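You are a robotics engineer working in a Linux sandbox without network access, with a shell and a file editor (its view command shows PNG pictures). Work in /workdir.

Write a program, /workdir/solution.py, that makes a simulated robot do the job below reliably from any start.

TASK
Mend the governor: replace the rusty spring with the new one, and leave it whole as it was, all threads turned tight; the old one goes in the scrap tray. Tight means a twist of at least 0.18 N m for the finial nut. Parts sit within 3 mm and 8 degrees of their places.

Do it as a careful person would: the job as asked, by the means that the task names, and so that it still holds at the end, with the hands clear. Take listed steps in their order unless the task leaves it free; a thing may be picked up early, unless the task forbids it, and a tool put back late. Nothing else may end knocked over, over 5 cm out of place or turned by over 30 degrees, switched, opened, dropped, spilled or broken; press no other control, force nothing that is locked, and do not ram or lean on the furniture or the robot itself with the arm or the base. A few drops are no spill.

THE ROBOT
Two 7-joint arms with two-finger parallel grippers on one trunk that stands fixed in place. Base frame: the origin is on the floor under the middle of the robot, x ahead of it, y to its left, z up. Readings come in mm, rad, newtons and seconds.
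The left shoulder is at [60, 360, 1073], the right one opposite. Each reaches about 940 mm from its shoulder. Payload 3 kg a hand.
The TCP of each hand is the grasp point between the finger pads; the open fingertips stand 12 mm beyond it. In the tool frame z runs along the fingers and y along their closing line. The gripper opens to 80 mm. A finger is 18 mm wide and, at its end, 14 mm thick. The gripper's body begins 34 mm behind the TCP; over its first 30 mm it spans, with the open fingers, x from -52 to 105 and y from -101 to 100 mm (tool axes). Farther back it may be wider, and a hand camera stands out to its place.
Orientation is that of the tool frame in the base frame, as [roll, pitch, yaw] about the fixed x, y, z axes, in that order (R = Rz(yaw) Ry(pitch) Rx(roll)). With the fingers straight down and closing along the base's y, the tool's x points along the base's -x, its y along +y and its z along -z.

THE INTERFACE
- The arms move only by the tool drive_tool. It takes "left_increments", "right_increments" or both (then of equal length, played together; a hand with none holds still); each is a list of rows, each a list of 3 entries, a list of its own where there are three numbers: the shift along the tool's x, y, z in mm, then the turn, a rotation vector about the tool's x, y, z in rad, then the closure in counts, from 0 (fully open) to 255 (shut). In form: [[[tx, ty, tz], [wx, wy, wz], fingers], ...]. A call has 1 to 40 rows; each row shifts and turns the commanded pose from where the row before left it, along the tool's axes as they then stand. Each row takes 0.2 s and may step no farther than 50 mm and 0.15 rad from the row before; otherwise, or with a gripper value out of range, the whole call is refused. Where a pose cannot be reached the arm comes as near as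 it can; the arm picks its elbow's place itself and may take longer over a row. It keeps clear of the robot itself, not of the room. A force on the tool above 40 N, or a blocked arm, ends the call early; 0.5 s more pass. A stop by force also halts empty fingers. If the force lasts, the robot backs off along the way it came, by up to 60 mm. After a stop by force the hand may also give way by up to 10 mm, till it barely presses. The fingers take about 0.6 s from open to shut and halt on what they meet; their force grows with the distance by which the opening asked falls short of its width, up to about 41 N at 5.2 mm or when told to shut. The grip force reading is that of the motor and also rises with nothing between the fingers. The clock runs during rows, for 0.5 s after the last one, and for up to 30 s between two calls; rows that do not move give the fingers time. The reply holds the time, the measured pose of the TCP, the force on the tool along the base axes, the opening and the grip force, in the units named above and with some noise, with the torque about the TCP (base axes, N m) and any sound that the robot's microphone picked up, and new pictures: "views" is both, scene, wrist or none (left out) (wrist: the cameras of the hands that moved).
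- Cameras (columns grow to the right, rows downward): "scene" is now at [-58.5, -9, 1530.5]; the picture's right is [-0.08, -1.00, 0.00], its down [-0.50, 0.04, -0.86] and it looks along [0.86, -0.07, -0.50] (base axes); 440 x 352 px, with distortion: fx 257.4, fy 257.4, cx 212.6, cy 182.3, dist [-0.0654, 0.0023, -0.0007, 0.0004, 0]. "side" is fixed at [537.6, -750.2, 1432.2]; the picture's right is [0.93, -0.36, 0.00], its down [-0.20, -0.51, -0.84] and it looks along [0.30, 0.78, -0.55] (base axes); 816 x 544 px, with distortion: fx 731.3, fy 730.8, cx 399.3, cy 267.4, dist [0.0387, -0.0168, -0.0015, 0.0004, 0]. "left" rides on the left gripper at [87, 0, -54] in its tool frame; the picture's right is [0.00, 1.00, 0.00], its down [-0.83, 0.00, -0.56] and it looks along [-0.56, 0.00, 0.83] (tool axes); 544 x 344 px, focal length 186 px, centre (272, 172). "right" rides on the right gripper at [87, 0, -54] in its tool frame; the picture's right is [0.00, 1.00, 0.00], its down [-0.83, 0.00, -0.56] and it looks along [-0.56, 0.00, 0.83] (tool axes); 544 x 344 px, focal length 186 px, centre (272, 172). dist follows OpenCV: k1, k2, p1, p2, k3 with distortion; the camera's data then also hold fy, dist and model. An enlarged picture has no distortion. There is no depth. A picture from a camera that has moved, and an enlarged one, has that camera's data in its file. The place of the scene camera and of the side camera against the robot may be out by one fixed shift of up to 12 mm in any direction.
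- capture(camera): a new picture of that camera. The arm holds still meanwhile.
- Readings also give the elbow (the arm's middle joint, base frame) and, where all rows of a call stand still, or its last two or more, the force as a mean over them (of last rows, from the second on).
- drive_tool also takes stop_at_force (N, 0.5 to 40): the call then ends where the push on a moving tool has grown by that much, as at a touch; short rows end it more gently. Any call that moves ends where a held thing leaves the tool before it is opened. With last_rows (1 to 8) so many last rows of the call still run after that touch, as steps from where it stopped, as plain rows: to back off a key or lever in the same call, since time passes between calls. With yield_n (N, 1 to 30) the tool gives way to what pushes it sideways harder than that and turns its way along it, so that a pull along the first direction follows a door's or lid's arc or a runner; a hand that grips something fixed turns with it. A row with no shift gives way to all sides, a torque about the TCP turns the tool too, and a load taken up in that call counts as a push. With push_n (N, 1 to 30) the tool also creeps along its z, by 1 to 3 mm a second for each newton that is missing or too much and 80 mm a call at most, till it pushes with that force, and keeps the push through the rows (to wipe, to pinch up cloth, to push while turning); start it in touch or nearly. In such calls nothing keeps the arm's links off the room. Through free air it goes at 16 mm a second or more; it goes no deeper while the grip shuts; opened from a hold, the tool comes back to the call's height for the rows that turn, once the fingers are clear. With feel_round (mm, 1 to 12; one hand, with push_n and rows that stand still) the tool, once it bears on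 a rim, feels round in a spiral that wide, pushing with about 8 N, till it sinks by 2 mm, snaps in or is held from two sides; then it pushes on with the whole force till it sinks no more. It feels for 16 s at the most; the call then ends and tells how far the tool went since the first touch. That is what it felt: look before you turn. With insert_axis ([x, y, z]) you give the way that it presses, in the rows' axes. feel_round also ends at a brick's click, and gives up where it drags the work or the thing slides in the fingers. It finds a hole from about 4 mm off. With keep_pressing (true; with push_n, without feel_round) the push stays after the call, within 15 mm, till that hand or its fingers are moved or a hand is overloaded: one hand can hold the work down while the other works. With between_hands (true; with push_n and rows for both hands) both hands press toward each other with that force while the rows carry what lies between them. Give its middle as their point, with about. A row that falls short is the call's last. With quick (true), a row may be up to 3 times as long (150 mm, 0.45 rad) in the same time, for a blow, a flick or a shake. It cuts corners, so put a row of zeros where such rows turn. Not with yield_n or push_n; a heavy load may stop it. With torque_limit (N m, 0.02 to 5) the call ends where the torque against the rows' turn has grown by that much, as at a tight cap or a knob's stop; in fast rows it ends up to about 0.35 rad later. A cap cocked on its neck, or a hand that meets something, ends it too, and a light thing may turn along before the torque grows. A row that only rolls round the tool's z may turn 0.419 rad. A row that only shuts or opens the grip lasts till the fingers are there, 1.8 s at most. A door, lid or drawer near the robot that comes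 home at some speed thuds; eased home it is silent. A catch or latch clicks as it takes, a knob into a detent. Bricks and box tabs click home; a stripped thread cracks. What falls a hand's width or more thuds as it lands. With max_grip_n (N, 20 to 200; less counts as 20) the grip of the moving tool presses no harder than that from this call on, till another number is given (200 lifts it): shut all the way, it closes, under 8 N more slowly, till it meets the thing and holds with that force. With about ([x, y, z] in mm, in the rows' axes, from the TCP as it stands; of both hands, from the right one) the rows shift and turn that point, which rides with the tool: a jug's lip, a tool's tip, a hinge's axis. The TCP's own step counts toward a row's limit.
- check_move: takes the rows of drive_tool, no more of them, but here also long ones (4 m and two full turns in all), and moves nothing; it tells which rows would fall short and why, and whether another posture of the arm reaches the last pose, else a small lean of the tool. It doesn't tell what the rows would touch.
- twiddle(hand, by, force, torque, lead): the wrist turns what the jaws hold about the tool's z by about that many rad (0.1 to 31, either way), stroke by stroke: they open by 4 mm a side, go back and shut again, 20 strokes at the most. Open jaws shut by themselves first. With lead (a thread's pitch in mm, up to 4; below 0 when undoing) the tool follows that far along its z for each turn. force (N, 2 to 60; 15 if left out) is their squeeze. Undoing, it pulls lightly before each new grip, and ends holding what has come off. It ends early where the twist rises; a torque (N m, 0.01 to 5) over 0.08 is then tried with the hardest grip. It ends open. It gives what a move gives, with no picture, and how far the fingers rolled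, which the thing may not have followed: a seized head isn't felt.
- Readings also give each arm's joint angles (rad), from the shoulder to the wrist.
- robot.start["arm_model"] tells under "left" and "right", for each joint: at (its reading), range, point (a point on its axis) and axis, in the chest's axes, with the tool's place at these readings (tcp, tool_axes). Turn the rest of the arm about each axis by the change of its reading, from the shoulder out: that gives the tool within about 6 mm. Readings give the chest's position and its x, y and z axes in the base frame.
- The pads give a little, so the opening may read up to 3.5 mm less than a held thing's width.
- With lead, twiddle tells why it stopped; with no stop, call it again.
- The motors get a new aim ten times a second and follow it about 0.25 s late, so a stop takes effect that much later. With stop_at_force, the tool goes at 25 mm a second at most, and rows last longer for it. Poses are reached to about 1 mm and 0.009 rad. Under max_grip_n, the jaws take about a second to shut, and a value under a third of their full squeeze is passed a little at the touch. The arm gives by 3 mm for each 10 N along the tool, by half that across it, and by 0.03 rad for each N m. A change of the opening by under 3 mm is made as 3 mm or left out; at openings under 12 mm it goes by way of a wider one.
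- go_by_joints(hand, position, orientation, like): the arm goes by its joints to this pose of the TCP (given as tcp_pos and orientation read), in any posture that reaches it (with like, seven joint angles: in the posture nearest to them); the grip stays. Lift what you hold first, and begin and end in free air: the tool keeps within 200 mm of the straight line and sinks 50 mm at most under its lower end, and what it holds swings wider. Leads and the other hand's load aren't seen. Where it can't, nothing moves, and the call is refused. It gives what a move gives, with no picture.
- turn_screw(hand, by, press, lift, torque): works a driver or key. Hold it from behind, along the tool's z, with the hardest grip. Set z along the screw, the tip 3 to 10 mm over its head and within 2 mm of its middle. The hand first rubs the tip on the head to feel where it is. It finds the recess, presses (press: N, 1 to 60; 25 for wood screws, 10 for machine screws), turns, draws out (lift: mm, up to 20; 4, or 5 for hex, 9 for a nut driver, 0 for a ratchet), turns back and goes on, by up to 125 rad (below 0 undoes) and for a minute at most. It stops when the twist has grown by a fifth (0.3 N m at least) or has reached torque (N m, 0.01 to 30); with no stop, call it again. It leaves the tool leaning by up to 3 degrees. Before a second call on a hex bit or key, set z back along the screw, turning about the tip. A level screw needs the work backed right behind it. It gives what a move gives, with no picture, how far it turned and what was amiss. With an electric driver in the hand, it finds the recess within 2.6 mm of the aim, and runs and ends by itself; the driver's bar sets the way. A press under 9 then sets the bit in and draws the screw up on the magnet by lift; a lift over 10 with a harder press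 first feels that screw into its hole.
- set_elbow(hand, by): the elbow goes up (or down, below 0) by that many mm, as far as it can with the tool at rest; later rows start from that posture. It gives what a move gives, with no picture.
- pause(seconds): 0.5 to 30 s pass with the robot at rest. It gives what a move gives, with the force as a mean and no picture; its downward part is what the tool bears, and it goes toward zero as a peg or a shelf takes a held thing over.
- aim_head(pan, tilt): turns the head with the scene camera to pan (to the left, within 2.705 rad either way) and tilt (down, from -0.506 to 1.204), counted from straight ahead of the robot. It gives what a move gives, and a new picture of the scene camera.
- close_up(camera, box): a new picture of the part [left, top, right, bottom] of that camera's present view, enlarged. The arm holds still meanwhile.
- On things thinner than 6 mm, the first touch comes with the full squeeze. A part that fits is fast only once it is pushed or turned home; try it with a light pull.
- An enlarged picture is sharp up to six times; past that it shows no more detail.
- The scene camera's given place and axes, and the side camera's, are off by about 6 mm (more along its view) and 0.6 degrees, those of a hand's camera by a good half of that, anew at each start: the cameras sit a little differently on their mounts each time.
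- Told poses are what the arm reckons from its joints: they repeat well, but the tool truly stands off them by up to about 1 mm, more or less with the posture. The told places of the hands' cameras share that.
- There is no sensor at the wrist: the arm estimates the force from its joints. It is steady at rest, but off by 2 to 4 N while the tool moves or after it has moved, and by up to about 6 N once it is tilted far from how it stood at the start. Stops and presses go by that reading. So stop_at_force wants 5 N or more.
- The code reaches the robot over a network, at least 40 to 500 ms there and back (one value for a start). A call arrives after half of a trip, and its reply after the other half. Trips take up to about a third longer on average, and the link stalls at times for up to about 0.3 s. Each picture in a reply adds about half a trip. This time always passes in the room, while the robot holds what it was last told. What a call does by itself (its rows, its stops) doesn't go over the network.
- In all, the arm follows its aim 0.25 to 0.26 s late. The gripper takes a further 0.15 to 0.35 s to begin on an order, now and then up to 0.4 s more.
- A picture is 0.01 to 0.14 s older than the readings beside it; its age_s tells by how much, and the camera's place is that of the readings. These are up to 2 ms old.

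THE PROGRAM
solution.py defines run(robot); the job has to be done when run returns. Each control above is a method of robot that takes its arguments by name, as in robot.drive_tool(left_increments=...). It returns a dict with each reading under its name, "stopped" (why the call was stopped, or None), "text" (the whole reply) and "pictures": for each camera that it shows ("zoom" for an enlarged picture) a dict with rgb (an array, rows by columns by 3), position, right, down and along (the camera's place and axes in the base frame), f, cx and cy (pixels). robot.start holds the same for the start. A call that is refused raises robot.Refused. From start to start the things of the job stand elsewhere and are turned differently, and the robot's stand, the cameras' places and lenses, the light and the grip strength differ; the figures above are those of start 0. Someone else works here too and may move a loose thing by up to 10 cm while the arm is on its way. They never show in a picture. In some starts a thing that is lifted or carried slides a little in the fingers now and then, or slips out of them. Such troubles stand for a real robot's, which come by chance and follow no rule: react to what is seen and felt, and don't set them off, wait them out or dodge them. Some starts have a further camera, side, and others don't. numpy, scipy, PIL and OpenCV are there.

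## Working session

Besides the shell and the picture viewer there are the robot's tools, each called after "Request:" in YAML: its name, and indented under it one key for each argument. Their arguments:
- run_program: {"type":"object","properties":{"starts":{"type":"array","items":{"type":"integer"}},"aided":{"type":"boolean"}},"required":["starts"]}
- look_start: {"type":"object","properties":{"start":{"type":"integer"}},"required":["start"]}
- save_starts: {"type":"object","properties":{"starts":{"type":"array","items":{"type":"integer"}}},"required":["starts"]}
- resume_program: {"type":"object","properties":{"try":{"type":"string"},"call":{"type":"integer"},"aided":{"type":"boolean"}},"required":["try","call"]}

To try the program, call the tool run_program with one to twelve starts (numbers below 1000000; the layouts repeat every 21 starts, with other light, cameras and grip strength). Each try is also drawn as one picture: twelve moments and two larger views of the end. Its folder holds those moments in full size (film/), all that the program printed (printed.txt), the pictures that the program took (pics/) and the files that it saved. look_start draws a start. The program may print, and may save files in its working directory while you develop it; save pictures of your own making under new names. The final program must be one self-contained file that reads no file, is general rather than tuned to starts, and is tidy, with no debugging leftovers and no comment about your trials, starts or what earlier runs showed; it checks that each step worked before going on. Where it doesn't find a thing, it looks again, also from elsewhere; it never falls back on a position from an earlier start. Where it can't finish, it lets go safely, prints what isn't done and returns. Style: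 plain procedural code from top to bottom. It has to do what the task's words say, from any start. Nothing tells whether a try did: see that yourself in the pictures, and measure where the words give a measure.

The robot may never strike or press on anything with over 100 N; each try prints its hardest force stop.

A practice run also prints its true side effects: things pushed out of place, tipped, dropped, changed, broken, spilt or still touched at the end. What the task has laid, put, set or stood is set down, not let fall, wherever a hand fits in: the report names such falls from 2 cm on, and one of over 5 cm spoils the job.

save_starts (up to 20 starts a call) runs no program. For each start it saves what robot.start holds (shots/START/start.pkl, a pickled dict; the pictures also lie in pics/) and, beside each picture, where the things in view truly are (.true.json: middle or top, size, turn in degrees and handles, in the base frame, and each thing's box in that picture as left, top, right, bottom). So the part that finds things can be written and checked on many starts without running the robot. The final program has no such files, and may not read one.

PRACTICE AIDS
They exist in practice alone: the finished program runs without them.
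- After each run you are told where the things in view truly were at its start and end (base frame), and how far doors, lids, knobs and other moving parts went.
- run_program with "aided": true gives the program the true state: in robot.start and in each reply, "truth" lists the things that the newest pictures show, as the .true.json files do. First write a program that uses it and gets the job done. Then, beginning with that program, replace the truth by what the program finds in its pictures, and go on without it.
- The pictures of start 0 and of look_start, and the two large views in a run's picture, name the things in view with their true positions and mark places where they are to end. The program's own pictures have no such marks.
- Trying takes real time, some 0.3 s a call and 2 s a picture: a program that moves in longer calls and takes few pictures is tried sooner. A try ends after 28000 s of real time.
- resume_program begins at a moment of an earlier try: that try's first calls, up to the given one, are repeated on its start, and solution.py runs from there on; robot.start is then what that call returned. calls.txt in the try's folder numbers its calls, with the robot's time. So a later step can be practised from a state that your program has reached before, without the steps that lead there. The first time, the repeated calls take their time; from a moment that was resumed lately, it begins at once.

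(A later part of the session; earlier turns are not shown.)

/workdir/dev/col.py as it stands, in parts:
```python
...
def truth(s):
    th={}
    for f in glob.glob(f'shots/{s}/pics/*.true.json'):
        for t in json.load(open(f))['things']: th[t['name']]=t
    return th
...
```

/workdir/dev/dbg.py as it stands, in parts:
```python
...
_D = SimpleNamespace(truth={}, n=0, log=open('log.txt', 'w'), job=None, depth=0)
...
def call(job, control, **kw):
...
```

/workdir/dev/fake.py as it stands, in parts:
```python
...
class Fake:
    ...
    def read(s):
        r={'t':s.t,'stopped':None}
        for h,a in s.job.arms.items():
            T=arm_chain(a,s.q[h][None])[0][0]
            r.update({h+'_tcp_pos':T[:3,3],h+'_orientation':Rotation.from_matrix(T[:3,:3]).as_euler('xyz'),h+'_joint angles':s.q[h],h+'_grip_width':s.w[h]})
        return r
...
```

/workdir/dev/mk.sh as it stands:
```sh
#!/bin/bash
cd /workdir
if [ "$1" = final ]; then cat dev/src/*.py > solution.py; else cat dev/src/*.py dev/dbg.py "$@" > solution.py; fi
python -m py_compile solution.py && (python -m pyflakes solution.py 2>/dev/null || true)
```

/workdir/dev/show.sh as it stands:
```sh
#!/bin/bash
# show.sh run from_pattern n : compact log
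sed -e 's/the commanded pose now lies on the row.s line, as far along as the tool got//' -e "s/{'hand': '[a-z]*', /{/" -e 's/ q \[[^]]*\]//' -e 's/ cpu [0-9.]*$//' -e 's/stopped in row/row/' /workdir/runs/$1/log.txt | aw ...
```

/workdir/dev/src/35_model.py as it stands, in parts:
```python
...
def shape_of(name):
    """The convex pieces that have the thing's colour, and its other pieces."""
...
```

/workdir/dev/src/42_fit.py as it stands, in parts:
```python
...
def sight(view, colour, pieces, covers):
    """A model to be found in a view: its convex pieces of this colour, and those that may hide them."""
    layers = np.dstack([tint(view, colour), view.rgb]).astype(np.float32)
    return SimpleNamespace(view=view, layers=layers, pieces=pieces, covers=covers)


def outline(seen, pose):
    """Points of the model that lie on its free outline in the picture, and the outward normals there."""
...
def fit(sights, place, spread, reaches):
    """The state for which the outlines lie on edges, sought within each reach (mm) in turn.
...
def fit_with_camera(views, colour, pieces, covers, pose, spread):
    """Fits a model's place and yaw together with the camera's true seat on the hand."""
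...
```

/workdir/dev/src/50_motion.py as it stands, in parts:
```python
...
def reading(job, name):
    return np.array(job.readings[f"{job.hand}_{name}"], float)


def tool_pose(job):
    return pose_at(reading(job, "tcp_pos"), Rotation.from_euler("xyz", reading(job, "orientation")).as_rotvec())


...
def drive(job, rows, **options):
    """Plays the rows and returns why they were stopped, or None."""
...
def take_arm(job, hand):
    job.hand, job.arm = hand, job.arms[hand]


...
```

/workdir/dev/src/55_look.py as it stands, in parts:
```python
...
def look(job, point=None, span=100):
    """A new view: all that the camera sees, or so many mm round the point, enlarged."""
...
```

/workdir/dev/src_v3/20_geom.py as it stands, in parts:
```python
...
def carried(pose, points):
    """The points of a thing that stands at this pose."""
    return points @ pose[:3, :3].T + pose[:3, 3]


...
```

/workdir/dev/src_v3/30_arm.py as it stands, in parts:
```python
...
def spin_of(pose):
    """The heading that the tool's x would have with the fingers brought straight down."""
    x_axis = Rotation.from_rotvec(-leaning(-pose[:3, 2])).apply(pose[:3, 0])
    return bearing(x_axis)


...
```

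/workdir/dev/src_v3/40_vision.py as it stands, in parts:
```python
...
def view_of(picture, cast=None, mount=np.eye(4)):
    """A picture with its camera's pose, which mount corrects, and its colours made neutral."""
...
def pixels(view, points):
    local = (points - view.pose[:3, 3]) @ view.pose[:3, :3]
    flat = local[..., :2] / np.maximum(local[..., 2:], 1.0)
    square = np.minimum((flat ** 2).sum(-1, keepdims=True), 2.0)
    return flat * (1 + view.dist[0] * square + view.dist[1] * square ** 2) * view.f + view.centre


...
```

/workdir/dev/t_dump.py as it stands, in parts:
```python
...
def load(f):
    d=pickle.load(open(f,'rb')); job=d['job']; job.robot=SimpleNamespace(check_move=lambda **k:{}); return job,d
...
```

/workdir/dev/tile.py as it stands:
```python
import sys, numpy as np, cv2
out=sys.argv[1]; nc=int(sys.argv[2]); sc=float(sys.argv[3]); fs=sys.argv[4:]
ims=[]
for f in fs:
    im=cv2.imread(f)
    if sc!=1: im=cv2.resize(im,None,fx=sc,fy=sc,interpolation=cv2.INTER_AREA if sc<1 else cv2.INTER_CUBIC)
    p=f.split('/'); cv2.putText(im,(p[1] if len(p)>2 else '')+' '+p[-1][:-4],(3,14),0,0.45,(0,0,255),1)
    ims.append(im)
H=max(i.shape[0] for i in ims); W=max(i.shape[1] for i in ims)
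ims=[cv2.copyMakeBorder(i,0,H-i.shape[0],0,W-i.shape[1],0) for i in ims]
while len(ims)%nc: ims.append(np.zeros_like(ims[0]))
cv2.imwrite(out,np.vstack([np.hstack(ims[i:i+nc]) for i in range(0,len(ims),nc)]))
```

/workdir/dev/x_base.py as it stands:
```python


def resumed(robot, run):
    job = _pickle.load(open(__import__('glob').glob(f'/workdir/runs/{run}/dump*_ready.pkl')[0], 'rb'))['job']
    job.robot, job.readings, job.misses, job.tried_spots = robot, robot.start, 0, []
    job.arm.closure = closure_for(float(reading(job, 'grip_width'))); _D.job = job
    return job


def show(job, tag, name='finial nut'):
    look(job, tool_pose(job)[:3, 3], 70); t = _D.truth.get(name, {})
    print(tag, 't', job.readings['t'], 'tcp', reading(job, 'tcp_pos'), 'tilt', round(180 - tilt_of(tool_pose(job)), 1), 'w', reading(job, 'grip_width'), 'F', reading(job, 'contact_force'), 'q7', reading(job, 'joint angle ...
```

```bash
cd /workdir && ls runs/054_start45/pics | head -150 | tr '\n' ' '; echo; sed -n '316,328p' runs/054_start45/calls.txt | cut -c1-200; cat dev/t_conf.py; cat dev/off.py; dev/show.sh 054_start45 690 868 200 | head -70
```

```text
000_left.json 000_left.png 000_right.json 000_right.png 000_scene.json 000_scene.png 000_side.json 000_side.png 005_left.json 005_left.png 008_left.json 008_left.png 009_zoom.json 009_zoom.png 012_left.json 012_left.png 014_left.json 014_left.png 016_zoom.json 016_zoom.png 019_left.json 019_left.png 021_left.json 021_left.png 022_zoom.json 022_zoom.png 026_left.json 026_left.png 028_left.json 028_left.png 029_zoom.json 029_zoom.png 033_zoom.json 033_zoom.png 036_zoom.json 036_zoom.png 040_zoom.json 040_zoom.png 044_zoom.json 044_zoom.png 050_zoom.json 050_zoom.png 056_zoom.json 056_zoom.png 083_zoom.json 083_zoom.png 089_zoom.json 089_zoom.png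 102_zoom.json 102_zoom.png 107_zoom.json 107_zoom.png 121_zoom.json 121_zoom.png 126_zoom.json 126_zoom.png 138_zoom.json 138_zoom.png 142_zoom.json 142_zoom.png 146_zoom.json 146_zoom.png 154_left.json 154_left.png 158_left.json 158_left.png 161_left.json 161_left.png 164_left.json 164_left.png 167_zoom.json 167_zoom.png 170_zoom.json 170_zoom.png 176_zoom.json 176_zoom.png 181_zoom.json 181_zoom.png 186_zoom.json 186_zoom.png 197_zoom.json 197_zoom.png 208_left.json 208_left.png 211_left.json 211_left.png 214_left.json 214_left.png 217_left.json 217_left.png 220_zoom.json 220_zoom.png 226_zoom.json 226_zoom.png 232_zoom.json 232_zoom.png 240_zoom.json 240_zoom.png 247_zoom.json 247_zoom.png 256_zoom.json 256_zoom.png 266_zoom.json 266_zoom.png 274_zoom.json 274_zoom.png 283_zoom.json 283_zoom.png 286_left.json 286_left.png 289_left.json 289_left.png 292_left.json 292_left.png 295_left.json 295_left.png 298_zoom.json 298_zoom.png 303_zoom.json 303_zoom.png 310_zoom.json 310_zoom.png 327_left.json 327_left.png 330_left.json 330_left.png 333_left.json 333_left.png 336_left.json 336_left.png 339_zoom.json 339_zoom.png 344_zoom.json 344_zoom.png 352_zoom.json 352_zoom.png 355_zoom.json 355_zoom.png 361_left.json 361_left.png 364_left.json 364_left.png 368_left.json 368_left.png 372_left.json 372_left.png 377_zoom.json 377_zoom.png 380_zoom.json 380_zoom.png 
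316 743.2 s close_up
317 744.2 s check_move
318 745.2 s drive_tool
319 753.0 s drive_tool
320 754.6 s set_elbow
321 754.8 s check_move
322 761.1 s drive_tool
323 761.2 s close_up
324 761.6 s check_move
325 766.4 s drive_tool
326 766.5 s close_up
327 768.1 s set_elbow
328 768.3 s check_move
exec(open('dev/off.py').read())
import os
def loadfit(f):
    d=pickle.load(open(f,'rb'))
    for v in d['views']: v.rgb=(v.rgb/200).astype(np.float32)
    return d
res={}
for r in sorted(glob.glob('runs/04[0-5]*')):
    if not os.path.exists(r+'/dump01_ready.pkl'): continue
    stand=pickle.load(open(r+'/dump01_ready.pkl','rb'))['job'].stand
    for f in sorted(glob.glob(r+'/fit*.pkl')):
        d=pickle.load(open(f,'rb'))
        if list(d['spread'])!=[0.5,0.5,4,0,0,0.1]: continue
        d=loadfit(f); name=d['name']; g=d['guesses'][0]
        p=pose_at([*stand[:2,3],g[2,3]],UP*bearing(g[:3,0]))
        out=[]
        for gs,sp in ((g,[0.5,0.5,4,0,0,0.1]),(p,[0.5,0.5,4,0,0,0.1]),(p,[1,1,4,0,0,0.1]),(p,[1,1,2,0,0,0.1])):
            pose,found=best_pose(name,d['views'],[gs],sp)
            out.append((pose[2,3]-stand[2,3]-THINGS[name].seat,found,np.degrees(wrapped(bearing(pose[:3,0])-bearing(stand[:3,0])-np.radians(30),np.radians(120)))))
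        t=d['truth']
        print(f[5:],name,'true z',t and t.get('centre',[0,0,0])[2],'prior',np.round(g[:3,3]-stand[:3,3]-THINGS[name].seat*UP,1),' | '.join(f'{a:5.1f} {b:.2f}'+(f' {c:4.1f}' if name=='head' else '') for a,b,c in out))
import sys,pickle,time,glob; sys.path.insert(0,'dev')
for f in sorted(glob.glob('dev/src/[1-8]*.py')): exec(compile(open(f).read(),f,'exec'))
from col import truth
np.set_printoptions(precision=2,suppress=True,linewidth=200)
def alltruth(s):
    th={}
    import json
    for k in (s%21,s%21+21):
        for f in glob.glob(f'shots/{k}/pics/*.true.json'):
            for t in json.load(open(f))['things']:
                if 'centre' in t or t['name'] not in th: th[t['name']]=t
    return th
def truejob(s,hand):
    d=pickle.load(open(f'shots/{s}/start.pkl','rb')); T=alltruth(s)
    job=SimpleNamespace(arm=arm_model(d,hand),bench=740.0,hand=hand)
    n=T['finial nut']; yaw=np.radians(n['yaw'])
    job.stand=pose_at([*n['centre'][:2],740],UP*yaw)
    t=T['scrap tray']; job.tray=pose_at([*(t.get('centre') or t['top'])[:2],740],UP*np.radians(t['yaw']))
    L=T.get('leaflet'); job.tall=np.zeros((0,4))
    if L:
        P=pose_at([*L['centre'][:2],740],UP*np.radians(L['yaw']))
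        g=lattice(np.arange(-210,211,20),np.linspace(0,1,15),[0]).reshape(-1,3); g=np.column_stack([g[:,0],-96+135*g[:,1],265*g[:,1]])
        job.tall=balls_at(carried(P,g),10)
    job.clutter=np.zeros((0,4))
    B=T.get('peg board')
    if B: job.clutter=balls_at(carried(pose_at([*B['centre'][:2],740],UP*np.radians(B['yaw'])),lattice(np.arange(-21,22,7),np.arange(-105,106,7),[16])),5)
    sp=T['spring']; c=np.array(sp['centre'])
    if sp['tilt']<45: P=pose_at(c-14*UP)
    else:
        a=np.radians(sp['yaw']+90); ax=np.array([np.cos(a),np.sin(a),0]); P=pose_at(c-14*ax,leaning(ax))
    job.places={'new spring':P}
    return job,d,T
1381.3 #690        > set_elbow {'by': 11.736159384288385} tcp [ 654.  -159.2  839.3] w 37.2 F [-1.5 -0.6 -1.4] |  [ 299.  -327.2 1293.1]
1387.9 #695      = pick held None tcp [ 653.5 -158.6  839.3] tilt 0 head -0 w 37.2
1389.4 #696      > set_elbow {'by': 30.777437848438694} tcp [ 653.3 -157.9  838.6] w 37.2 F [-2.2  0.5 -1.6] |  [ 302.2 -336.9 1291. ]
1396.6 #699    find new spring
1408.7 #709        > set_elbow {'by': 9.83078210513554} tcp [ 494.   -51.6 1039.8] w 37.0 F [-0.2  0.7  0.2] |  [ 198.9  305.8 1362.9]
1413.7 #713        > set_elbow {'by': 14.086185225307418} tcp [ 494.1  -51.8 1039.7] w 37.0 F [ 0.5  0.4 -0.2] |  [ 194.2  301.1 1365. ]
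1421.6 #719        fit72 new spring found 0.98 mid [ 653.4 -157.8  749.1] tilt 90.0 moved [ 0.9 -1.  -6. ] | err [-0.6  0.2 -1.9] true tilt 90 yaw 41.0
1421.6 #719        fit73 new spring found 0.83 mid [ 653.4 -157.2  750.4] tilt 90.0 moved [-0.1  0.6  0. ] | err [-0.6  0.8 -0.6] true tilt 90 yaw 41.0
1421.6 #719        fit74 new spring found 0.99 mid [ 653.4 -157.9  749. ] tilt 87.8 moved [ 0.  -0.1 -0.1] | err [-0.6  0.1 -2. ] true tilt 90 yaw 41.0
1421.6 #719    pick new spring
1440.1 #727        > set_elbow {'by': 11.65471426579893} tcp [ 654.4 -158.8  839.1] w 37.2 F [-1.9 -0.3 -2. ] |  [ 299.1 -326.1 1293. ]
1449.3 #734        > set_elbow {'by': 30.07840126156566} tcp [ 652.9 -157.4  838.9] w 37.2 F [ 0.   0.3 -2. ] |  [ 301.  -336.1 1292. ]
1453.4 #739        fit75 new spring found 0.98 mid [ 653.4 -159.3  749.2] tilt 90.0 moved [-0.  -1.5  0. ] | err [-0.6 -1.3 -1.8] true tilt 90 yaw 41.0
1460.2 #743      = pick held new spring tcp [ 657.6 -163.9  786. ] tilt 10 head -50 w 21.2
1460.2 #743    set_down
1460.2 #743      carry
1467.1 #748          fit76 new spring found 0.54 mid [718.4 -32.6 781.4] tilt 89.7 moved [-0.2  0.2  0.4] | err [ 0.4 -0.6 -0.6] true tilt 91 yaw 40.0
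1467.1 #748          fit77 new spring found 0.72 mid [719.2 -33.5 781.7] tilt 84.8 moved [ 2.7 -3.2 -5.3] | err [ 1.2 -1.5 -0.3] true tilt 91 yaw 40.0
1468.2 #749        = carry goal [709.9 -23.4 750.4] tcp [722.5 -38.8 786.3] tilt 15 head -50 w 21.2
1468.2 #749      lower
1471.4 #750          > drive_tool {'stop_at_force': 6} tcp [721.3 -37.7 756.2] w 21.2 F [-1.5  0.1 -2.1] | row 12 (right hand): touch;  
1471.4 #750        = lower 0.1
1482.5 #755    find new spring
1500.2 #768        > set_elbow {'by': 26.86628587976452} tcp [ 494.3  -52.  1040.1] w 37.0 F [0.3 0.3 0.7] |  [ 196.   301.  1364.2]
1508.4 #774        fit78 new spring found 0.94 mid [716.  -32.3 749.4] tilt 90.0 moved [ 3.5  1.5 -5.8] | err [-1.  -0.3 -1.6] true tilt 90 yaw 40.0
1508.4 #774        fit79 new spring found 0.86 mid [715.9 -31.9 750.4] tilt 90.0 moved [-0.1  0.3  0. ] | err [-1.1  0.1 -0.6] true tilt 90 yaw 40.0
1508.4 #774        fit80 new spring found 0.92 mid [716.  -32.1 749.4] tilt 91.9 moved [-0.1  0.1  0.1] | err [-1.  -0.1 -1.6] true tilt 90 yaw 40.0
1508.4 #774    pick new spring
1512.0 #779        fit81 new spring found 1.00 mid [715.9 -32.1 749.4] tilt 90.0 moved [-0.1  0.2  0. ] | err [-1.1 -0.1 -1.6] true tilt 90 yaw 40.0
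1518.5 #783      = pick held new spring tcp [712.  -27.9 786.4] tilt 10 head 130 w 21.2
1518.5 #783    put_on_spindle new spring
1518.5 #783      carry
1527.0 #787          fit82 new spring found 0.98 mid [544.5 -98.9 947.6] tilt 2.5 moved [-0.   1.2 -1.4] | err [-0.5  0.1 -1.4] true tilt 3 yaw -176.0
1528.0 #788        = carry goal [544.5 -99.7 811.6] tcp [544.7 -92.9 955.8] tilt 77 head -90 w 21.0
1528.0 #788      lower
1532.6 #789          > drive_tool {'stop_at_force': 6} tcp [544.9 -93.3 904.3] w 21.0 F [-1.   3.2  0.8] | row 20 (left hand): touch;  
1533.7 #790          > drive_tool {'stop_at_force': 6} tcp [544.8 -93.4 904.3] w 21.0 F [-0.6  3.   0.3] | row 2 (left hand): touch;  
1533.7 #790        = lower 72.4
1543.1 #791        > drive_tool {'push_n': 8, 'feel_round': 4} tcp [544.7 -94.7 832.3] w 21.0 F [-2.6  3.   1.4] | the left tool went since the first touch: [-0.2, -1.1, -71.8] row 3 (left hand): it s
1543.1 #791      lower
1544.4 #792          > drive_tool {'stop_at_force': 6} tcp [544.6 -94.6 832.3] w 21.0 F [-2.1  2.1  0.6] | row 2 (left hand): touch;  
1544.4 #792        = lower 0.3
1547.0 #795        fit83 new spring found 0.90 mid [ 544.4 -100.3  825.5] tilt 0.0 moved [-0.1 -0.5  0.1] | err [-0.6 -0.3 -0.5] true tilt 0 yaw -175.0
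1547.0 #795  bring sleeve spindle
1547.0 #795    pick sleeve
1550.5 #797        > set_elbow {'by': 29.40703721987188} tcp [544.5 -51.2 842.2] w 40.1 F [-1.4  2.3 -0.5] |  [ 310.9  286.  1268.1]
1554.5 #801        fit84 sleeve found 1.00 mid [646.3 -57.6 749.7] tilt 0.3 moved [ 0.2 -0.   0. ] | err [-0.7  0.4 -0.3] true tilt 0 yaw 160.0
1560.9 #805      = pick held sleeve tcp [646.1 -58.1 788.5] tilt 48 head -119 w 25.2
1560.9 #805    put_on_spindle sleeve
1560.9 #805      carry
1565.1 #809          fit85 sleeve found 1.00 mid [544.7 -99.6 945. ] tilt 1.7 moved [-0.2 -0.4 -1.1] | err [-0.3 -0.6  2. ] true tilt 2 yaw 171.0
1566.1 #810        = carry goal [544.5 -99.7 839.6] tcp [544.8 -99.4 956.3] tilt 50 head -110 w 25.0
1566.1 #810      lower
1573.6 #811          > drive_tool {'stop_at_force': 6} tcp [ 544.6 -100.2  862.7] w 25.0 F [-1.3  1.5 -0.3] | row 34 (left hand): touch;  
1574.8 #812          > drive_tool {'stop_at_force': 6} tcp [ 544.7 -100.2  862.7] w 25.0 F [-1.4  1.6 -0.4] | row 3 (left hand): touch;  
1574.8 #812        = lower 2.5
1580.8 #813        > drive_tool {'push_n': 8, 'feel_round': 4} tcp [544.4 -99.8 862.7] w 25.0 F [-1.4  0.4  0.4] | the left tool went since the first touch: [-0.3, 0.4, 0.0] row 3 (left hand): it sank
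1583.4 #816        fit86 sleeve found 0.84 mid [544.3 -99.1 851.5] tilt 0.0 moved [-0.2  0.6 -0.6] | err [-0.7  0.9  1.5] true tilt 0 yaw 171.0
1583.4 #816  bring head spindle
1583.4 #816    pick head
1591.3 #822        fit87 head found 0.94 mid [ 466.4 -213.8  765.4] tilt 0.2 moved [-0.2 -0.3 -0. ] | err [ 0.4  5.2 -0.6] true tilt 0 yaw 169.0
1597.9 #826      = pick held head tcp [ 466.2 -214.5  821.9] tilt 0 head -160 w 23.1
1597.9 #826    put_on_spindle head
1597.9 #826      carry
1602.2 #830          fit88 head found 0.91 mid [544.7 -99.1 960.6] tilt 0.5 moved [ 0.5  0.3 -0.3] | err [-0.3  4.9 -0.4] true tilt 0 yaw 179.0
1603.1 #831        = carry goal [544.5 -99.7 859.6] tcp [ 545.3 -100.5  988.7] tilt 1 head -150 w 23.1
1603.1 #831      lower
1609.0 #832          > drive_tool {'stop_at_force': 6} tcp [ 544.5 -100.5  917.4] w 23.1 F [-0.9  0.2  1.9] | row 26 (left hand): touch;  
1610.2 #833          > drive_tool {'stop_at_force': 6} tcp [ 544.6 -100.6  917.4] w 23.1 F [-0.9  0.1  1.8] | row 3 (left hand): touch;  
1610.2 #833        = lower 5.2
```

```bash
cd /workdir && python dev/tile.py /tmp/a.png 2 0.7 runs/054_start45/pics/352_zoom.png runs/054_start45/pics/355_zoom.png runs/054_start45/fit25.jpg runs/054_start45/fit26.jpg; ls runs/054_start45/pics | sed -n '150,200p' | tr '\n' ' '
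```

```text
380_zoom.png 386_zoom.json 386_zoom.png 389_zoom.json 389_zoom.png 396_left.json 396_left.png 399_left.json 399_left.png 402_left.json 402_left.png 405_left.json 405_left.png 409_zoom.json 409_zoom.png 412_zoom.json 412_zoom.png 418_zoom.json 418_zoom.png 422_zoom.json 422_zoom.png 429_left.json 429_left.png 432_left.json 432_left.png 435_left.json 435_left.png 438_left.json 438_left.png 442_zoom.json 442_zoom.png 445_zoom.json 445_zoom.png 452_zoom.json 452_zoom.png 455_zoom.json 455_zoom.png 461_left.json 461_left.png 464_left.json 464_left.png 467_left.json 467_left.png 470_left.json 470_left.png 474_zoom.json 474_zoom.png 477_zoom.json 477_zoom.png 484_zoom.json 484_zoom.png 
```

View /tmp/a.png

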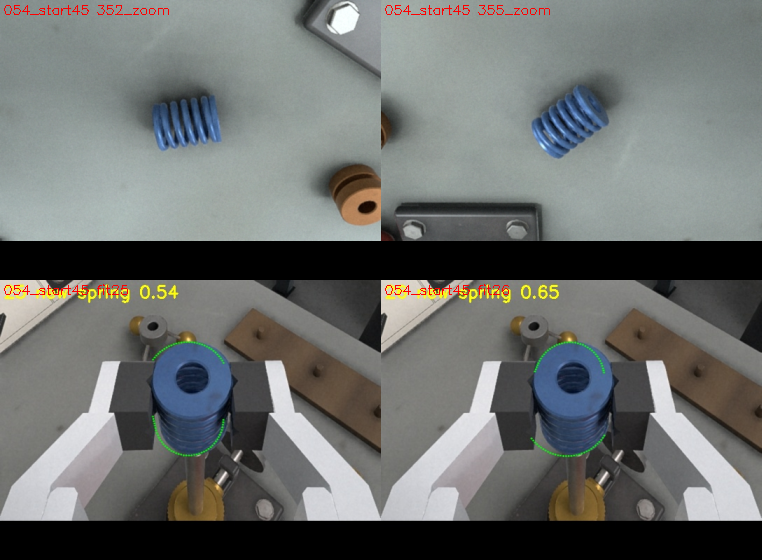

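```bash
cd /workdir && cat runs/054_start45/pics/352_zoom.json; cat > dev/t_eye.py <<'EOF'
exec(open('dev/off.py').read())
import json
from PIL import Image
def pic(run,n):
    j=json.load(open(f'runs/{run}/pics/{n}.json')); j['rgb']=np.array(Image.open(f'runs/{run}/pics/{n}.png').convert('RGB')); return j
run='054_start45'
job=pickle.load(open(f'runs/{run}/dump01_ready.pkl','rb'))['job']
pose=pickle.load(open(f'runs/{run}/fit37.pkl','rb'))['pose']
ims=[]
for a,b in (('352','355'),('386','389'),('418','422'),('452','455')):
    views=[view_of(pic(run,n+'_zoom'),job.eyes['right'].cast) for n in (a,b)]
    p,mount,found=fit_with_camera(views,'blue',*shape_of('new spring'),pose,[0.5,0.5,0.5,0])
    print(found,(p-pose)[:3,3],mount[:3,3],np.degrees(Rotation.from_matrix(mount[:3,:3]).as_rotvec()))
    row=[]
    for v in views:
        im=np.ascontiguousarray((np.clip(v.rgb,0,1)*255).astype(np.uint8)[:,:,::-1])
        for m,c,P in ((np.eye(4),(0,0,255),pose),(mount,(0,255,0),p)):
            v.pose=v.told@m
            pts,_=outline(sight(v,'blue',*shape_of('new spring')),P)
            for q in pixels(v,carried(P,pts)): cv2.circle(im,(int(q[0]),int(q[1])),1,c,-1)
        row.append(im[70:280,160:390])
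    ims.append(np.vstack(row))
cv2.imwrite('/tmp/a.png',np.hstack(ims))
EOF
python dev/t_eye.py
```

```text
{"position": [577.2, -201.3, 892.4], "right": [-0.5023, 0.8647, -0.0007], "down": [0.7162, 0.4165, 0.56], "along": [0.4845, 0.2808, -0.8285], "f": 519.5, "cx": 267.8, "cy": 212.6, "age_s": 0.038}0.45231384 [ 0.02 -0.22 -0.03] [-1.34  4.22  0.35] [-0.06 -0.02 -0.  ]
0.5164112 [ 0.05 -0.3  -0.05] [-1.7   4.6  -0.68] [-0.07 -0.03 -0.  ]
0.5168399 [ 0.03 -0.27 -0.04] [-1.53  4.49 -0.27] [-0.06 -0.02  0.  ]
0.46672428 [ 0.01 -0.24 -0.04] [-1.21  4.64  0.18] [-0.07 -0.01 -0.  ]
```

View /tmp/a.png

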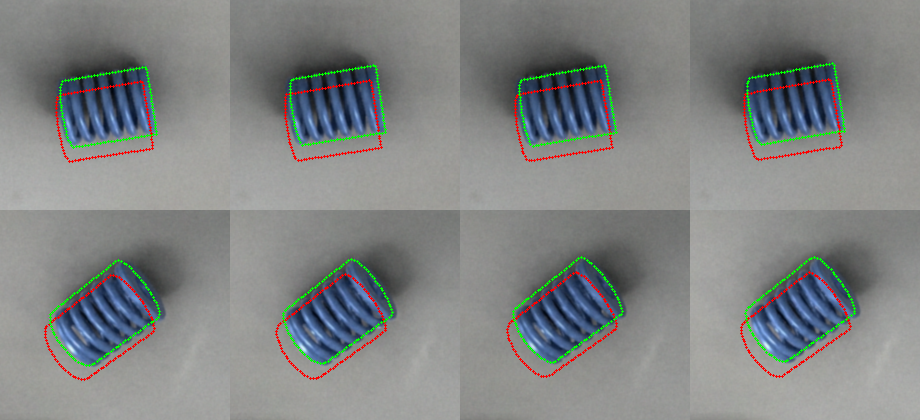

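```bash
cd /workdir && cat > dev/t_sw.py <<'EOF'
exec(open('dev/off.py').read())
import re,os
rows=[]
for r in sorted(glob.glob('runs/0[3-9]*')):
    fs=sorted(glob.glob(r+'/fit*.pkl'),key=lambda f:int(re.findall(r'fit(\d+)',f)[0]))
    if not fs: continue
    log=open(r+'/log.txt').read()
    prev=None
    for f in fs:
        n=int(re.findall(r'fit(\d+)',f)[0])
        m=re.search(rf'fit{n} (.*)',log)
        d=pickle.load(open(f,'rb'))
        if list(d['spread'])==[2,0,2,0,0.15,0]:
            a=re.search(rf'fit{n-1} (.*)',log).group(1); b=m.group(1)
            g=lambda s:(re.search(r'found (\S+)',s).group(1),re.search(r'tilt (\S+)',s).group(1))
            print(r[5:],n,d['name'],g(a),g(b),re.findall(r'true tilt \S+',b))
EOF
python dev/t_sw.py
```

```text
032_start0 8 nut ('0.48', '0.1') ('0.60', '7.9') ['true tilt 0']
032_start0 11 head ('0.49', '0.5') ('0.61', '10.6') ['true tilt 0']
032_start18 8 nut ('0.45', '0.5') ('0.58', '8.8') ['true tilt 0']
032_start18 14 sleeve ('0.52', '1.2') ('0.59', '4.3') ['true tilt 1']
032_start18 18 rusty spring ('0.56', '13.6') ('0.65', '38.0') ['true tilt 14']
032_start3 37 head ('0.53', '0.4') ('0.64', '7.0') ['true tilt 0']
032_start9 8 nut ('0.55', '0.3') ('0.58', '1.5') ['true tilt 0']
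042_start16 43 head ('0.53', '0.6') ('0.56', '8.2') ['true tilt 4']
045_start23 20 new spring ('0.44', '0.2') ('0.43', '1.3') ['true tilt 0']
045_start24 57 head ('0.48', '0.1') ('0.48', '0.1') ['true tilt 2']
045_start25 12 head ('0.19', '0.1') ('0.39', '14.5') ['true tilt 0']
045_start25 33 head ('0.51', '0.1') ('0.63', '9.8') ['true tilt 0']
045_start25 38 nut ('0.48', '0.6') ('0.52', '6.4') ['true tilt 1']
045_start29 50 head ('0.13', '14.1') ('0.13', '14.5') ['true tilt 15']
045_start29 60 head ('0.21', '13.3') ('0.30', '0.8') ['true tilt 168']
045_start29 62 head ('0.21', '14.2') ('0.30', '2.5') ['true tilt 167']
045_start29 64 head ('0.21', '13.9') ('0.29', '2.5') ['true tilt 168']
045_start29 66 head ('0.21', '59.8') ('0.32', '48.4') ['true tilt 122']
045_start29 76 head ('0.21', '13.9') ('0.29', '1.7') ['true tilt 15']
045_start33 10 head ('0.47', '0.2') ('0.63', '8.7') ['true tilt 0']
045_start33 32 head ('0.42', '0.6') ('0.40', '1.4') ['true tilt 0']
045_start38 12 sleeve ('0.41', '0.4') ('0.57', '26.6') ['true tilt 0']
045_start41 10 head ('0.60', '0.4') ('0.64', '7.5') ['true tilt 0']
045_start42 10 head ('0.46', '0.6') ('0.60', '7.9') ['true tilt 1']
048_start28 13 sleeve ('0.56', '0.5') ('0.62', '18.6') ['true tilt 0']
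048_start30 10 head ('0.59', '0.8') ('0.63', '12.8') ['true tilt 3']
048_start30 16 rusty spring ('0.53', '13.3') ('0.61', '23.6') ['true tilt 15']
048_start30 31 nut ('0.50', '0.4') ('0.57', '8.3') ['true tilt 0']
048_start35 10 head ('0.58', '1.1') ('0.72', '9.9') ['true tilt 0']
048_start35 12 head ('0.44', '0.9') ('0.61', '6.1') ['true tilt 10']
054_start45 20 new spring ('0.03', '90.0') ('0.08', '137.2') ['true tilt 90']
054_start45 26 new spring ('0.54', '0.9') ('0.65', '43.7') ['true tilt 180']
054_start45 77 new spring ('0.54', '89.7') ('0.72', '84.8') ['true tilt 91']
054_start50 10 head ('0.46', '0.2') ('0.60', '10.9') ['true tilt 0']
054_start50 22 new spring ('0.59', '0.1') ('0.62', '16.4') ['true tilt 0']
054_start55 30 head ('0.57', '0.3') ('0.57', '6.6') ['true tilt 2']
```

```bash
cd /workdir && for s in 43 44 46 47 48 50; do grep -A12 ' tighten' runs/054_start$s/log.txt | grep -E 'twiddle|torque' | cut -c1-420; echo; done; ls runs/054_start43 | grep -v fit | head -30
```

```text
 609.8 #246          > twiddle {'hand': 'left', 'by': 12.5, 'force': 22, 'lead': 1.25, 'torque': 0.25} tcp [494.7 -99.8 929.8] w 41.4 F [-0.4  0.7  0.5] | fingers rolled: 12.497 strokes: 5 
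 667.6 #248          > twiddle {'hand': 'left', 'by': 12.5, 'force': 22, 'lead': 1.25, 'torque': 0.25} tcp [ 494.9 -100.   925.6] w 41.4 F [-1.3  0.6 -0.9] | fingers rolled: 12.497 strokes: 6 
 720.5 #250          > twiddle {'hand': 'left', 'by': 12.5, 'force': 22, 'lead': 1.25, 'torque': 0.25} tcp [495.  -99.2 925. ] w 41.2 F [-1.1  0.6 -0.3] | fingers rolled: 10.385 strokes: 6 stopped: the twist at the wrist rose to the torque asked for 
 724.1 #253          > drive_tool {'torque_limit': 0.25} tcp [494.8 -99.6 926.1] w 25.5 F [-0.7  2.  -1.1] | stopped in row 2 (left hand): the torque grew by the amount asked Mz -0.21

 825.1 #309          > twiddle {'hand': 'left', 'by': 12.5, 'force': 22, 'lead': 1.25, 'torque': 0.25} tcp [ 494.5 -150.2  932. ] w 41.1 F [-0.1 -0.4  0. ] | fingers rolled: 12.497 strokes: 5 
 880.9 #311          > twiddle {'hand': 'left', 'by': 12.5, 'force': 22, 'lead': 1.25, 'torque': 0.25} tcp [ 494.6 -150.9  929. ] w 41.1 F [ 0.   0.6 -1.4] | fingers rolled: 12.497 strokes: 6 
 932.0 #313          > twiddle {'hand': 'left', 'by': 12.5, 'force': 22, 'lead': 1.25, 'torque': 0.25} tcp [ 494.3 -151.4  927.8] w 41.1 F [0.4 0.3 0.3] | fingers rolled: 10.664 strokes: 6 stopped: the twist at the wrist rose to the torque asked for 
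 936.1 #316          > drive_tool {'torque_limit': 0.25} tcp [ 494.6 -150.5  926.2] w 25.8 F [ 1.1 -1.   0.3] | stopped in row 3 (left hand): the torque grew by the amount asked Mz -0.18

 659.8 #226          > twiddle {'hand': 'left', 'by': 12.5, 'force': 22, 'lead': 1.25, 'torque': 0.25} tcp [749.8  -5.2 928.9] w 41.0 F [1.4 1.  1. ] | fingers rolled: 12.497 strokes: 5 
 716.6 #228          > twiddle {'hand': 'left', 'by': 12.5, 'force': 22, 'lead': 1.25, 'torque': 0.25} tcp [750.3  -5.6 926.5] w 41.0 F [1.2 1.3 0.3] | fingers rolled: 12.497 strokes: 6 
 772.6 #230          > twiddle {'hand': 'left', 'by': 12.5, 'force': 22, 'lead': 1.25, 'torque': 0.25} tcp [749.2  -4.8 925.1] w 40.3 F [ 1.4 -0.6  1.3] | fingers rolled: 12.497 strokes: 7 
 835.4 #232          > twiddle {'hand': 'left', 'by': 12.5, 'force': 22, 'lead': 1.25, 'torque': 0.25} tcp [750.2  -5.1 926. ] w 41.0 F [0.8 1.5 0.7] | fingers rolled: 5.864 strokes: 8 stopped: the twist at the wrist rose to the torque asked for 
 838.9 #235          > drive_tool {'torque_limit': 0.25} tcp [750.1  -4.9 927. ] w 25.9 F [0.6 1.2 0.2] | stopped in row 2 (left hand): the torque grew by the amount asked Mz -0.30

 647.8 #275          > twiddle {'hand': 'left', 'by': 12.5, 'force': 22, 'lead': 1.25, 'torque': 0.25} tcp [ 545.1 -199.6  929.7] w 41.0 F [ 1.3 -1.3 -0.2] | fingers rolled: 12.497 strokes: 6 
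 700.0 #277          > twiddle {'hand': 'left', 'by': 12.5, 'force': 22, 'lead': 1.25, 'torque': 0.25} tcp [ 545.1 -199.8  928.3] w 41.4 F [ 1.3 -0.9  0.8] | fingers rolled: 12.497 strokes: 6 
 750.4 #279          > twiddle {'hand': 'left', 'by': 12.5, 'force': 22, 'lead': 1.25, 'torque': 0.25} tcp [ 545.1 -199.7  925.2] w 41.0 F [ 0.2 -1.3  0.3] | fingers rolled: 10.664 strokes: 6 stopped: the twist at the wrist rose to the torque asked for 
 753.7 #282          > drive_tool {'torque_limit': 0.25} tcp [ 545.2 -199.4  925.6] w 25.8 F [ 1.6 -1.5  0.8] | stopped in row 2 (left hand): the torque grew by the amount asked Mz 0.11

 657.7 #244          > twiddle {'hand': 'left', 'by': 12.5, 'force': 22, 'lead': 1.25, 'torque': 0.25} tcp [546.1 -49.  930.4] w 41.1 F [-0.7  0.3  2. ] | fingers rolled: 12.497 strokes: 5 
 713.0 #246          > twiddle {'hand': 'left', 'by': 12.5, 'force': 22, 'lead': 1.25, 'torque': 0.25} tcp [545.7 -49.4 929. ] w 40.8 F [-0.6  0.3  1.7] | fingers rolled: 12.497 strokes: 6 
 767.9 #248          > twiddle {'hand': 'left', 'by': 12.5, 'force': 22, 'lead': 1.25, 'torque': 0.25} tcp [545.2 -48.8 927.3] w 40.3 F [-0.8 -0.4  1.3] | fingers rolled: 12.497 strokes: 7 
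 785.0 #250          > twiddle {'hand': 'left', 'by': 12.5, 'force': 22, 'lead': 1.25, 'torque': 0.25} tcp [546.2 -48.6 925.6] w 41.1 F [-1.1  0.9  0.2] | fingers rolled: 0.035 strokes: 2 stopped: the twist at the wrist rose to the torque asked for 
 788.6 #253          > drive_tool {'torque_limit': 0.25} tcp [545.8 -48.7 926.5] w 25.5 F [ 0.8  0.5 -0.2] | stopped in row 2 (left hand): the torque grew by the amount asked Mz -0.08

 622.4 #235          > twiddle {'hand': 'right', 'by': 12.5, 'force': 22, 'lead': 1.25, 'torque': 0.25} tcp [749.9  -4.9 930.3] w 41.0 F [-0.4  0.   0.3] | fingers rolled: 12.497 strokes: 5 
 679.1 #237          > twiddle {'hand': 'right', 'by': 12.5, 'force': 22, 'lead': 1.25, 'torque': 0.25} tcp [750.1  -5.1 927.3] w 41.0 F [ 0.9  0.5 -0.1] | fingers rolled: 12.497 strokes: 6 
 730.5 #239          > twiddle {'hand': 'right', 'by': 12.5, 'force': 22, 'lead': 1.25, 'torque': 0.25} tcp [750.4  -4.1 925.1] w 41.3 F [-0.2 -0.7 -0.1] | fingers rolled: 10.489 strokes: 6 stopped: the twist at the wrist rose to the torque asked for 
 733.9 #242          > drive_tool {'torque_limit': 0.25} tcp [750.5  -3.8 925.4] w 25.6 F [ 0.8  0.8 -1.5] | stopped in row 3 (right hand): the torque grew by the amount asked Mz -0.21

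calls.txt
dump01_ready.pkl
film
film.png
log.txt
pics
printed.txt
solution.py
```

```bash
cd /workdir && cat > /tmp/x.py <<'EOF'


def run(robot):
    job = resumed(robot, '054_start48')
    take_arm(job, 'left')
    job.arm.closure = 255
    def step(a):
        drive(job, [[[0, 0, 0], [0, 0, a], 255], [[0, 0, 0], [0, 0, 0], 255], [[0, 0, 0], [0, 0, 0], 255], [[0, 0, 0], [0, 0, 0], 255]])
        look(job, tool_pose(job)[:3, 3], 70); t = _D.truth.get('finial nut', {})
        print(a, 'M', np.round(reading(job, 'moment'), 3).tolist(), 'spin', round(np.degrees(spin_of(tool_pose(job))), 2), 'true yaw', t.get('yaw'), t.get('centre'), 'grip', reading(job, 'grip_force'), job.readings['text'].count('sound'))
    step(0)
    for _ in range(14):
        step(0.01)
        if abs(reading(job, 'moment')[2]) > 0.36: break
    for _ in range(16):
        step(-0.015)
EOF
dev/mk.sh dev/x_base.py /tmp/x.py; sed -n '250,256p' runs/054_start48/calls.txt
```

```text
250 785.0 s twiddle
251 786.3 s drive_tool
252 787.6 s drive_tool
253 788.6 s drive_tool
254 789.9 s drive_tool
255 791.5 s drive_tool
256 791.7 s close_up
```

Request:
resume_program:
  try: "054_start48"
  call: 253
  aided: true

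```text
start 48: the program ran to its end; ended at 845 s after 62 calls; force stops 0; side effects: gv nut is still touched; picture: runs/055_start48/film.png
truly, at the start (base frame, mm): spring middle [473.0, 2.0, 754.0], turned -69.0 degrees; governor sleeve middle [545.0, -50.0, 850.0], turned -180.0 degrees; three-ball governor head middle [545.0, -55.0, 886.0], turned -180.0 degrees; finial nut middle [545.0, -50.0, 925.0], turned -180.0 degrees; rusty spring middle [545.0, -50.0, 826.0], turned -180.0 degrees; scrap tray top [695.0, 15.0, 744.0], turned -180.0 degrees; leaflet middle [546.0, -268.0, 873.0], turned -179.0 degrees
truly, at the end (base frame, mm): spring middle [545.0, -50.0, 826.0], turned -80.0 degrees; governor sleeve middle [545.0, -50.0, 850.0], turned -41.0 degrees; three-ball governor head middle [545.0, -55.0, 886.0], turned 180.0 degrees; finial nut middle [545.0, -50.0, 925.0], turned -168.0 degrees; rusty spring middle [688.0, 14.0, 758.0], turned -51.0 degrees; scrap tray top [695.0, 15.0, 744.0], turned -180.0 degrees; leaflet middle [546.0, -268.0, 873.0], turned -179.0 degrees; peg board middle [390.0, -15.0, 750.0], turned -180.0 degrees; scrap tray middle [695.0, 15.0, 752.0], turned -180.0 degrees; red handwheel middle [810.0, -75.0, 749.0], turned -180.0 degrees; steam whistle middle [814.0, 9.0, 749.0], turned 170.0 degrees; bronze injector middle [814.0, -154.0, 749.0], turned -168.0 degrees; pressure gauge middle [814.0, 100.0, 749.0], turned -172.0 degrees; brown card box right side middle [902.0, -20.0, 741.0], turned to 0.0 degrees (shut 90.0, open 0.0); brown card box right back ear middle [902.0, -108.0, 741.0], turned to 0.0 degrees (shut 90.0, open 0.0); brown card box right front ear middle [902.0, 70.0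, 741.0], turned to -0.0 degrees (shut 90.0, open 0.0)
truly, parts that move: brown card box right side turns from 90 (shut) to 0 (open) degrees: 0 at the start, 0 to 0 on the way, 0 at the end; brown card box right back ear turns from 90 (shut) to 0 (open) degrees: 0 at the start, 0 to 0 on the way, 0 at the end; brown card box right front ear turns from 90 (shut) to 0 (open) degrees: -0 at the start, -0 to -0 on the way, -0 at the end; brown card box right lid wing turns from 90 (shut) to 0 (open) degrees: 0 at the start, 0 to 0 on the way, 0 at the end; brown card box inner wall turns from 90 (shut) to 0 (open) degrees: 0 at the start, 0 to 0 on the way, 0 at the end
 [0.06, 0.0, -0.02] spin 82.51 true yaw -170.0 [545.0, -50.0, 925.0] grip 35.7 0
0.01 M [-0.03, -0.48, -0.12] spin 81.88 true yaw -170.0 [545.0, -50.0, 925.0] grip 36.4 0
0.01 M [-0.09, -0.43, -0.12] spin 81.3 true yaw -170.0 [545.0, -50.0, 925.0] grip 36.1 0
0.01 M [0.07, 0.07, -0.02] spin 80.67 true yaw -170.0 [545.0, -50.0, 925.0] grip 35.7 0
0.01 M [0.1, 0.14, 0.14] spin 80.1 true yaw -170.0 [545.0, -50.0, 925.0] grip 36.3 0
0.01 M [-0.18, -0.5, 0.01] spin 79.7 true yaw -170.0 [545.0, -50.0, 925.0] grip 35.9 0
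0.01 M [-0.06, 0.16, 0.09] spin 79.01 true yaw -170.0 [545.0, -50.0, 925.0] grip 36.1 0
0.01 M [-0.14, -0.28, 0.21] spin 78.38 true yaw -171.0 [545.0, -50.0, 925.0] grip 35.8 0
0.01 M [-0.2, -0.35, 0.16] spin 77.81 true yaw -171.0 [545.0, -50.0, 925.0] grip 36.0 0
0.01 M [-0.21, -0.44, 0.05] spin 77.29 true yaw -171.0 [545.0, -50.0, 925.0] grip 35.7 0
0.01 M [-0.2, -0.3, 0.17] spin 76.78 true yaw -171.0 [545.0, -50.0, 925.0] grip 36.0 0
0.01 M [-0.06, -0.04, 0.05] spin 76.2 true yaw -171.0 [545.0, -50.0, 925.0] grip 35.9 0
-0.015 M [-0.21, -0.41, -0.18] spin 76.66 true yaw -171.0 [545.0, -50.0, 925.0] grip 35.7 0
-0.015 M [0.11, -0.05, -0.07] spin 77.81 true yaw -171.0 [545.0, -50.0, 925.0] grip 36.0 0
-0.015 M [-0.01, -0.45, -0.17] spin 78.44 true yaw -170.0 [545.0, -50.0, 925.0] grip 35.9 0
-0.015 M [-0.16, -0.43, -0.17] spin 79.41 true yaw -170.0 [545.0, -50.0, 925.0] grip 35.5 0
-0.015 M [-0.04, -0.14, -0.16] spin 80.1 true yaw -170.0 [545.0, -50.0, 925.0] grip 36.2 0
-0.015 M [-0.02, 0.04, -0.15] spin 81.19 true yaw -170.0 [545.0, -50.0, 925.0] grip 36.0 0
-0.015 M [0.06, 0.06, -0.14] spin 81.88 true yaw -170.0 [545.0, -50.0, 925.0] grip 36.3 0
-0.015 M [0.0, 0.12, -0.05] spin 82.91 true yaw -170.0 [545.0, -50.0, 925.0] grip 35.7 0
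-0.015 M [-0.17, -0.34, 0.0] spin 83.71 true yaw -170.0 [545.0, -50.0, 925.0] grip 35.9 0
-0.015 M [-0.03, 0.13, 0.12] spin 84.4 true yaw -169.0 [545.0, -50.0, 925.0] grip 35.5 0
-0.015 M [-0.05, 0.2, -0.07] spin 85.43 true yaw -169.0 [545.0, -50.0, 925.0] grip 35.6 0
-0.015 M [-0.15, -0.27, -0.04] spin 86.12 true yaw -169.0 [545.0, -50.0, 925.0] grip 35.9 0
-0.015 M [0.03, 0.1, -0.09] spin 87.2 true yaw -169.0 [545.0, -50.0, 925.0] grip 36.3 0
-0.015 M [0.07, 0.06, -0.06] spin 87.78 true yaw -169.0 [545.0, -50.0, 925.0] grip 35.8 0
-0.015 M [-0.07, -0.44, -0.11] spin 88.81 true yaw -168.0 [545.0, -50.0, 925.0] grip 36.2 0
-0.015 M [-0.14, -0.12, -0.31] spin 89.44 true yaw -168.0 [545.0, -50.0, 925.0] grip 35.7 0
```

```bash
cd /workdir && for r in runs/04[58]_* runs/054_*; do python - "$r" <<'EOF'
import sys,re,pickle,glob
r=sys.argv[1]; log=open(r+'/log.txt').read()
m=re.findall(r'fit\d+ nut .*true tilt (\S+) yaw (\S+)',log)
st=re.search(r'stand \[.*?\] yaw (\S+)',log)
tw=re.findall(r'fingers rolled: (\S+) strokes: (\d+)',log[log.rfind(' tighten\n'):]) if ' tighten\n' in log else None
print(r[5:],'stand',st and st.group(1),'last nut',m[-1:] , tw and round(sum(float(a) for a,b in tw),2), re.findall(r'stopped in row (\d+) \(\w+ hand\): the torque',log))
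EOF
done
```

```text
045_start23 stand -179.9 last nut [('0', '-128.0')] 45.68 ['2']
045_start24 stand -180.0 last nut [('0', '-86.0')] None []
045_start25 stand -90.1 last nut [('0', '-117.0')] 36.77 ['2']
045_start29 stand -89.7 last nut [('0', '117.0')] None []
045_start31 stand -179.8 last nut [('0', '128.0')] 41.91 ['2']
045_start32 stand 180.0 last nut [('0', '50.0')] 37.51 ['2']
045_start33 stand -90.0 last nut [('0', '121.0')] 38.98 ['2']
045_start38 stand 180.0 last nut [('0', '-52.0')] 37.89 ['2']
045_start39 stand -90.0 last nut [('132', '11.0')] 11.69 []
045_start41 stand -90.2 last nut [('0', '161.0')] 48.21 ['2']
045_start42 stand -89.8 last nut [('132', '5.0')] 2.44 []
045_start53 stand -180.0 last nut [('0', '30.0')] 41.23 ['3']
048_start23 stand -180.0 last nut [('0', '-14.0')] 35.66 ['2']
048_start24 stand 180.0 last nut [('0', '-131.0')] 35.2 ['2']
048_start26 stand 180.0 last nut [('0', '-78.0')] 36.43 ['3']
048_start27 stand 179.8 last nut [('0', '-171.0')] 35.2 ['2']
048_start28 stand -180.0 last nut [('0', '-93.0')] 35.13 ['3']
048_start29 stand -90.0 last nut [('0', '55.0')] 35.48 ['3']
048_start30 stand -89.8 last nut [('0', '46.0')] 36.39 ['2']
048_start34 stand 180.0 last nut [('0', '128.0')] None []
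048_start35 stand -90.2 last nut [('0', '-158.0')] 41.78 ['2']
048_start36 stand 179.8 last nut [('0', '-48.0')] 35.13 ['5']
048_start39 stand -90.0 last nut [('0', '128.0')] 37.53 ['5']
048_start42 stand -90.0 last nut [('0', '-131.0')] 35.92 ['2']
054_start43 stand -179.9 last nut [('0', '-130.0')] 35.38 ['2']
054_start44 stand 179.9 last nut [('0', '11.0')] 35.66 ['3']
054_start45 stand -180.0 last nut [('0', '38.0')] 35.22 ['3']
054_start46 stand -89.9 last nut [('0', '-143.0')] 43.35 ['2']
054_start47 stand 180.0 last nut [('0', '111.0')] 35.66 ['2']
054_start48 stand -179.9 last nut [('0', '-169.0')] 37.53 ['2']
054_start49 stand -180.0 last nut [('0', '92.0')] 35.26 ['3']
054_start50 stand -89.9 last nut [('0', '59.0')] 35.48 ['3']
054_start51 stand -90.1 last nut [('0', '32.0')] 35.22 ['4']
054_start52 stand -179.9 last nut [('0', '-142.0')] 53.48 ['3']
054_start54 stand -90.0 last nut [('0', '-67.0')] 35.41 ['3']
054_start55 stand 180.0 last nut [('0', '-43.0')] 35.2 ['8']
```

```bash
cd /workdir && cat > /tmp/x.py <<'EOF'


def run(robot):
    job = resumed(robot, '054_start48')
    take_arm(job, 'left')
    def yaw():
        look(job, tool_pose(job)[:3, 3], 70); return _D.truth.get('finial nut', {}).get('yaw')
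    print(yaw(), {k: v for k, v in _D.truth['finial nut'].items()})
    for tq in (0.12, 0.18, 0.25, 0.25, 0.32, 0.4, 0.5):
        r = call(job, 'twiddle', hand='left', by=1.5, force=22, lead=1.25, torque=tq)
        ex = [l for l in r['text'].split('\n') if not l.startswith(('left_', 'right_', 't:', 'chest', 'head', 'left joints', 'right joints'))]
        print(tq, yaw(), ' '.join(ex)[:200])
EOF
dev/mk.sh dev/x_base.py /tmp/x.py
```

```text
(no output)
```

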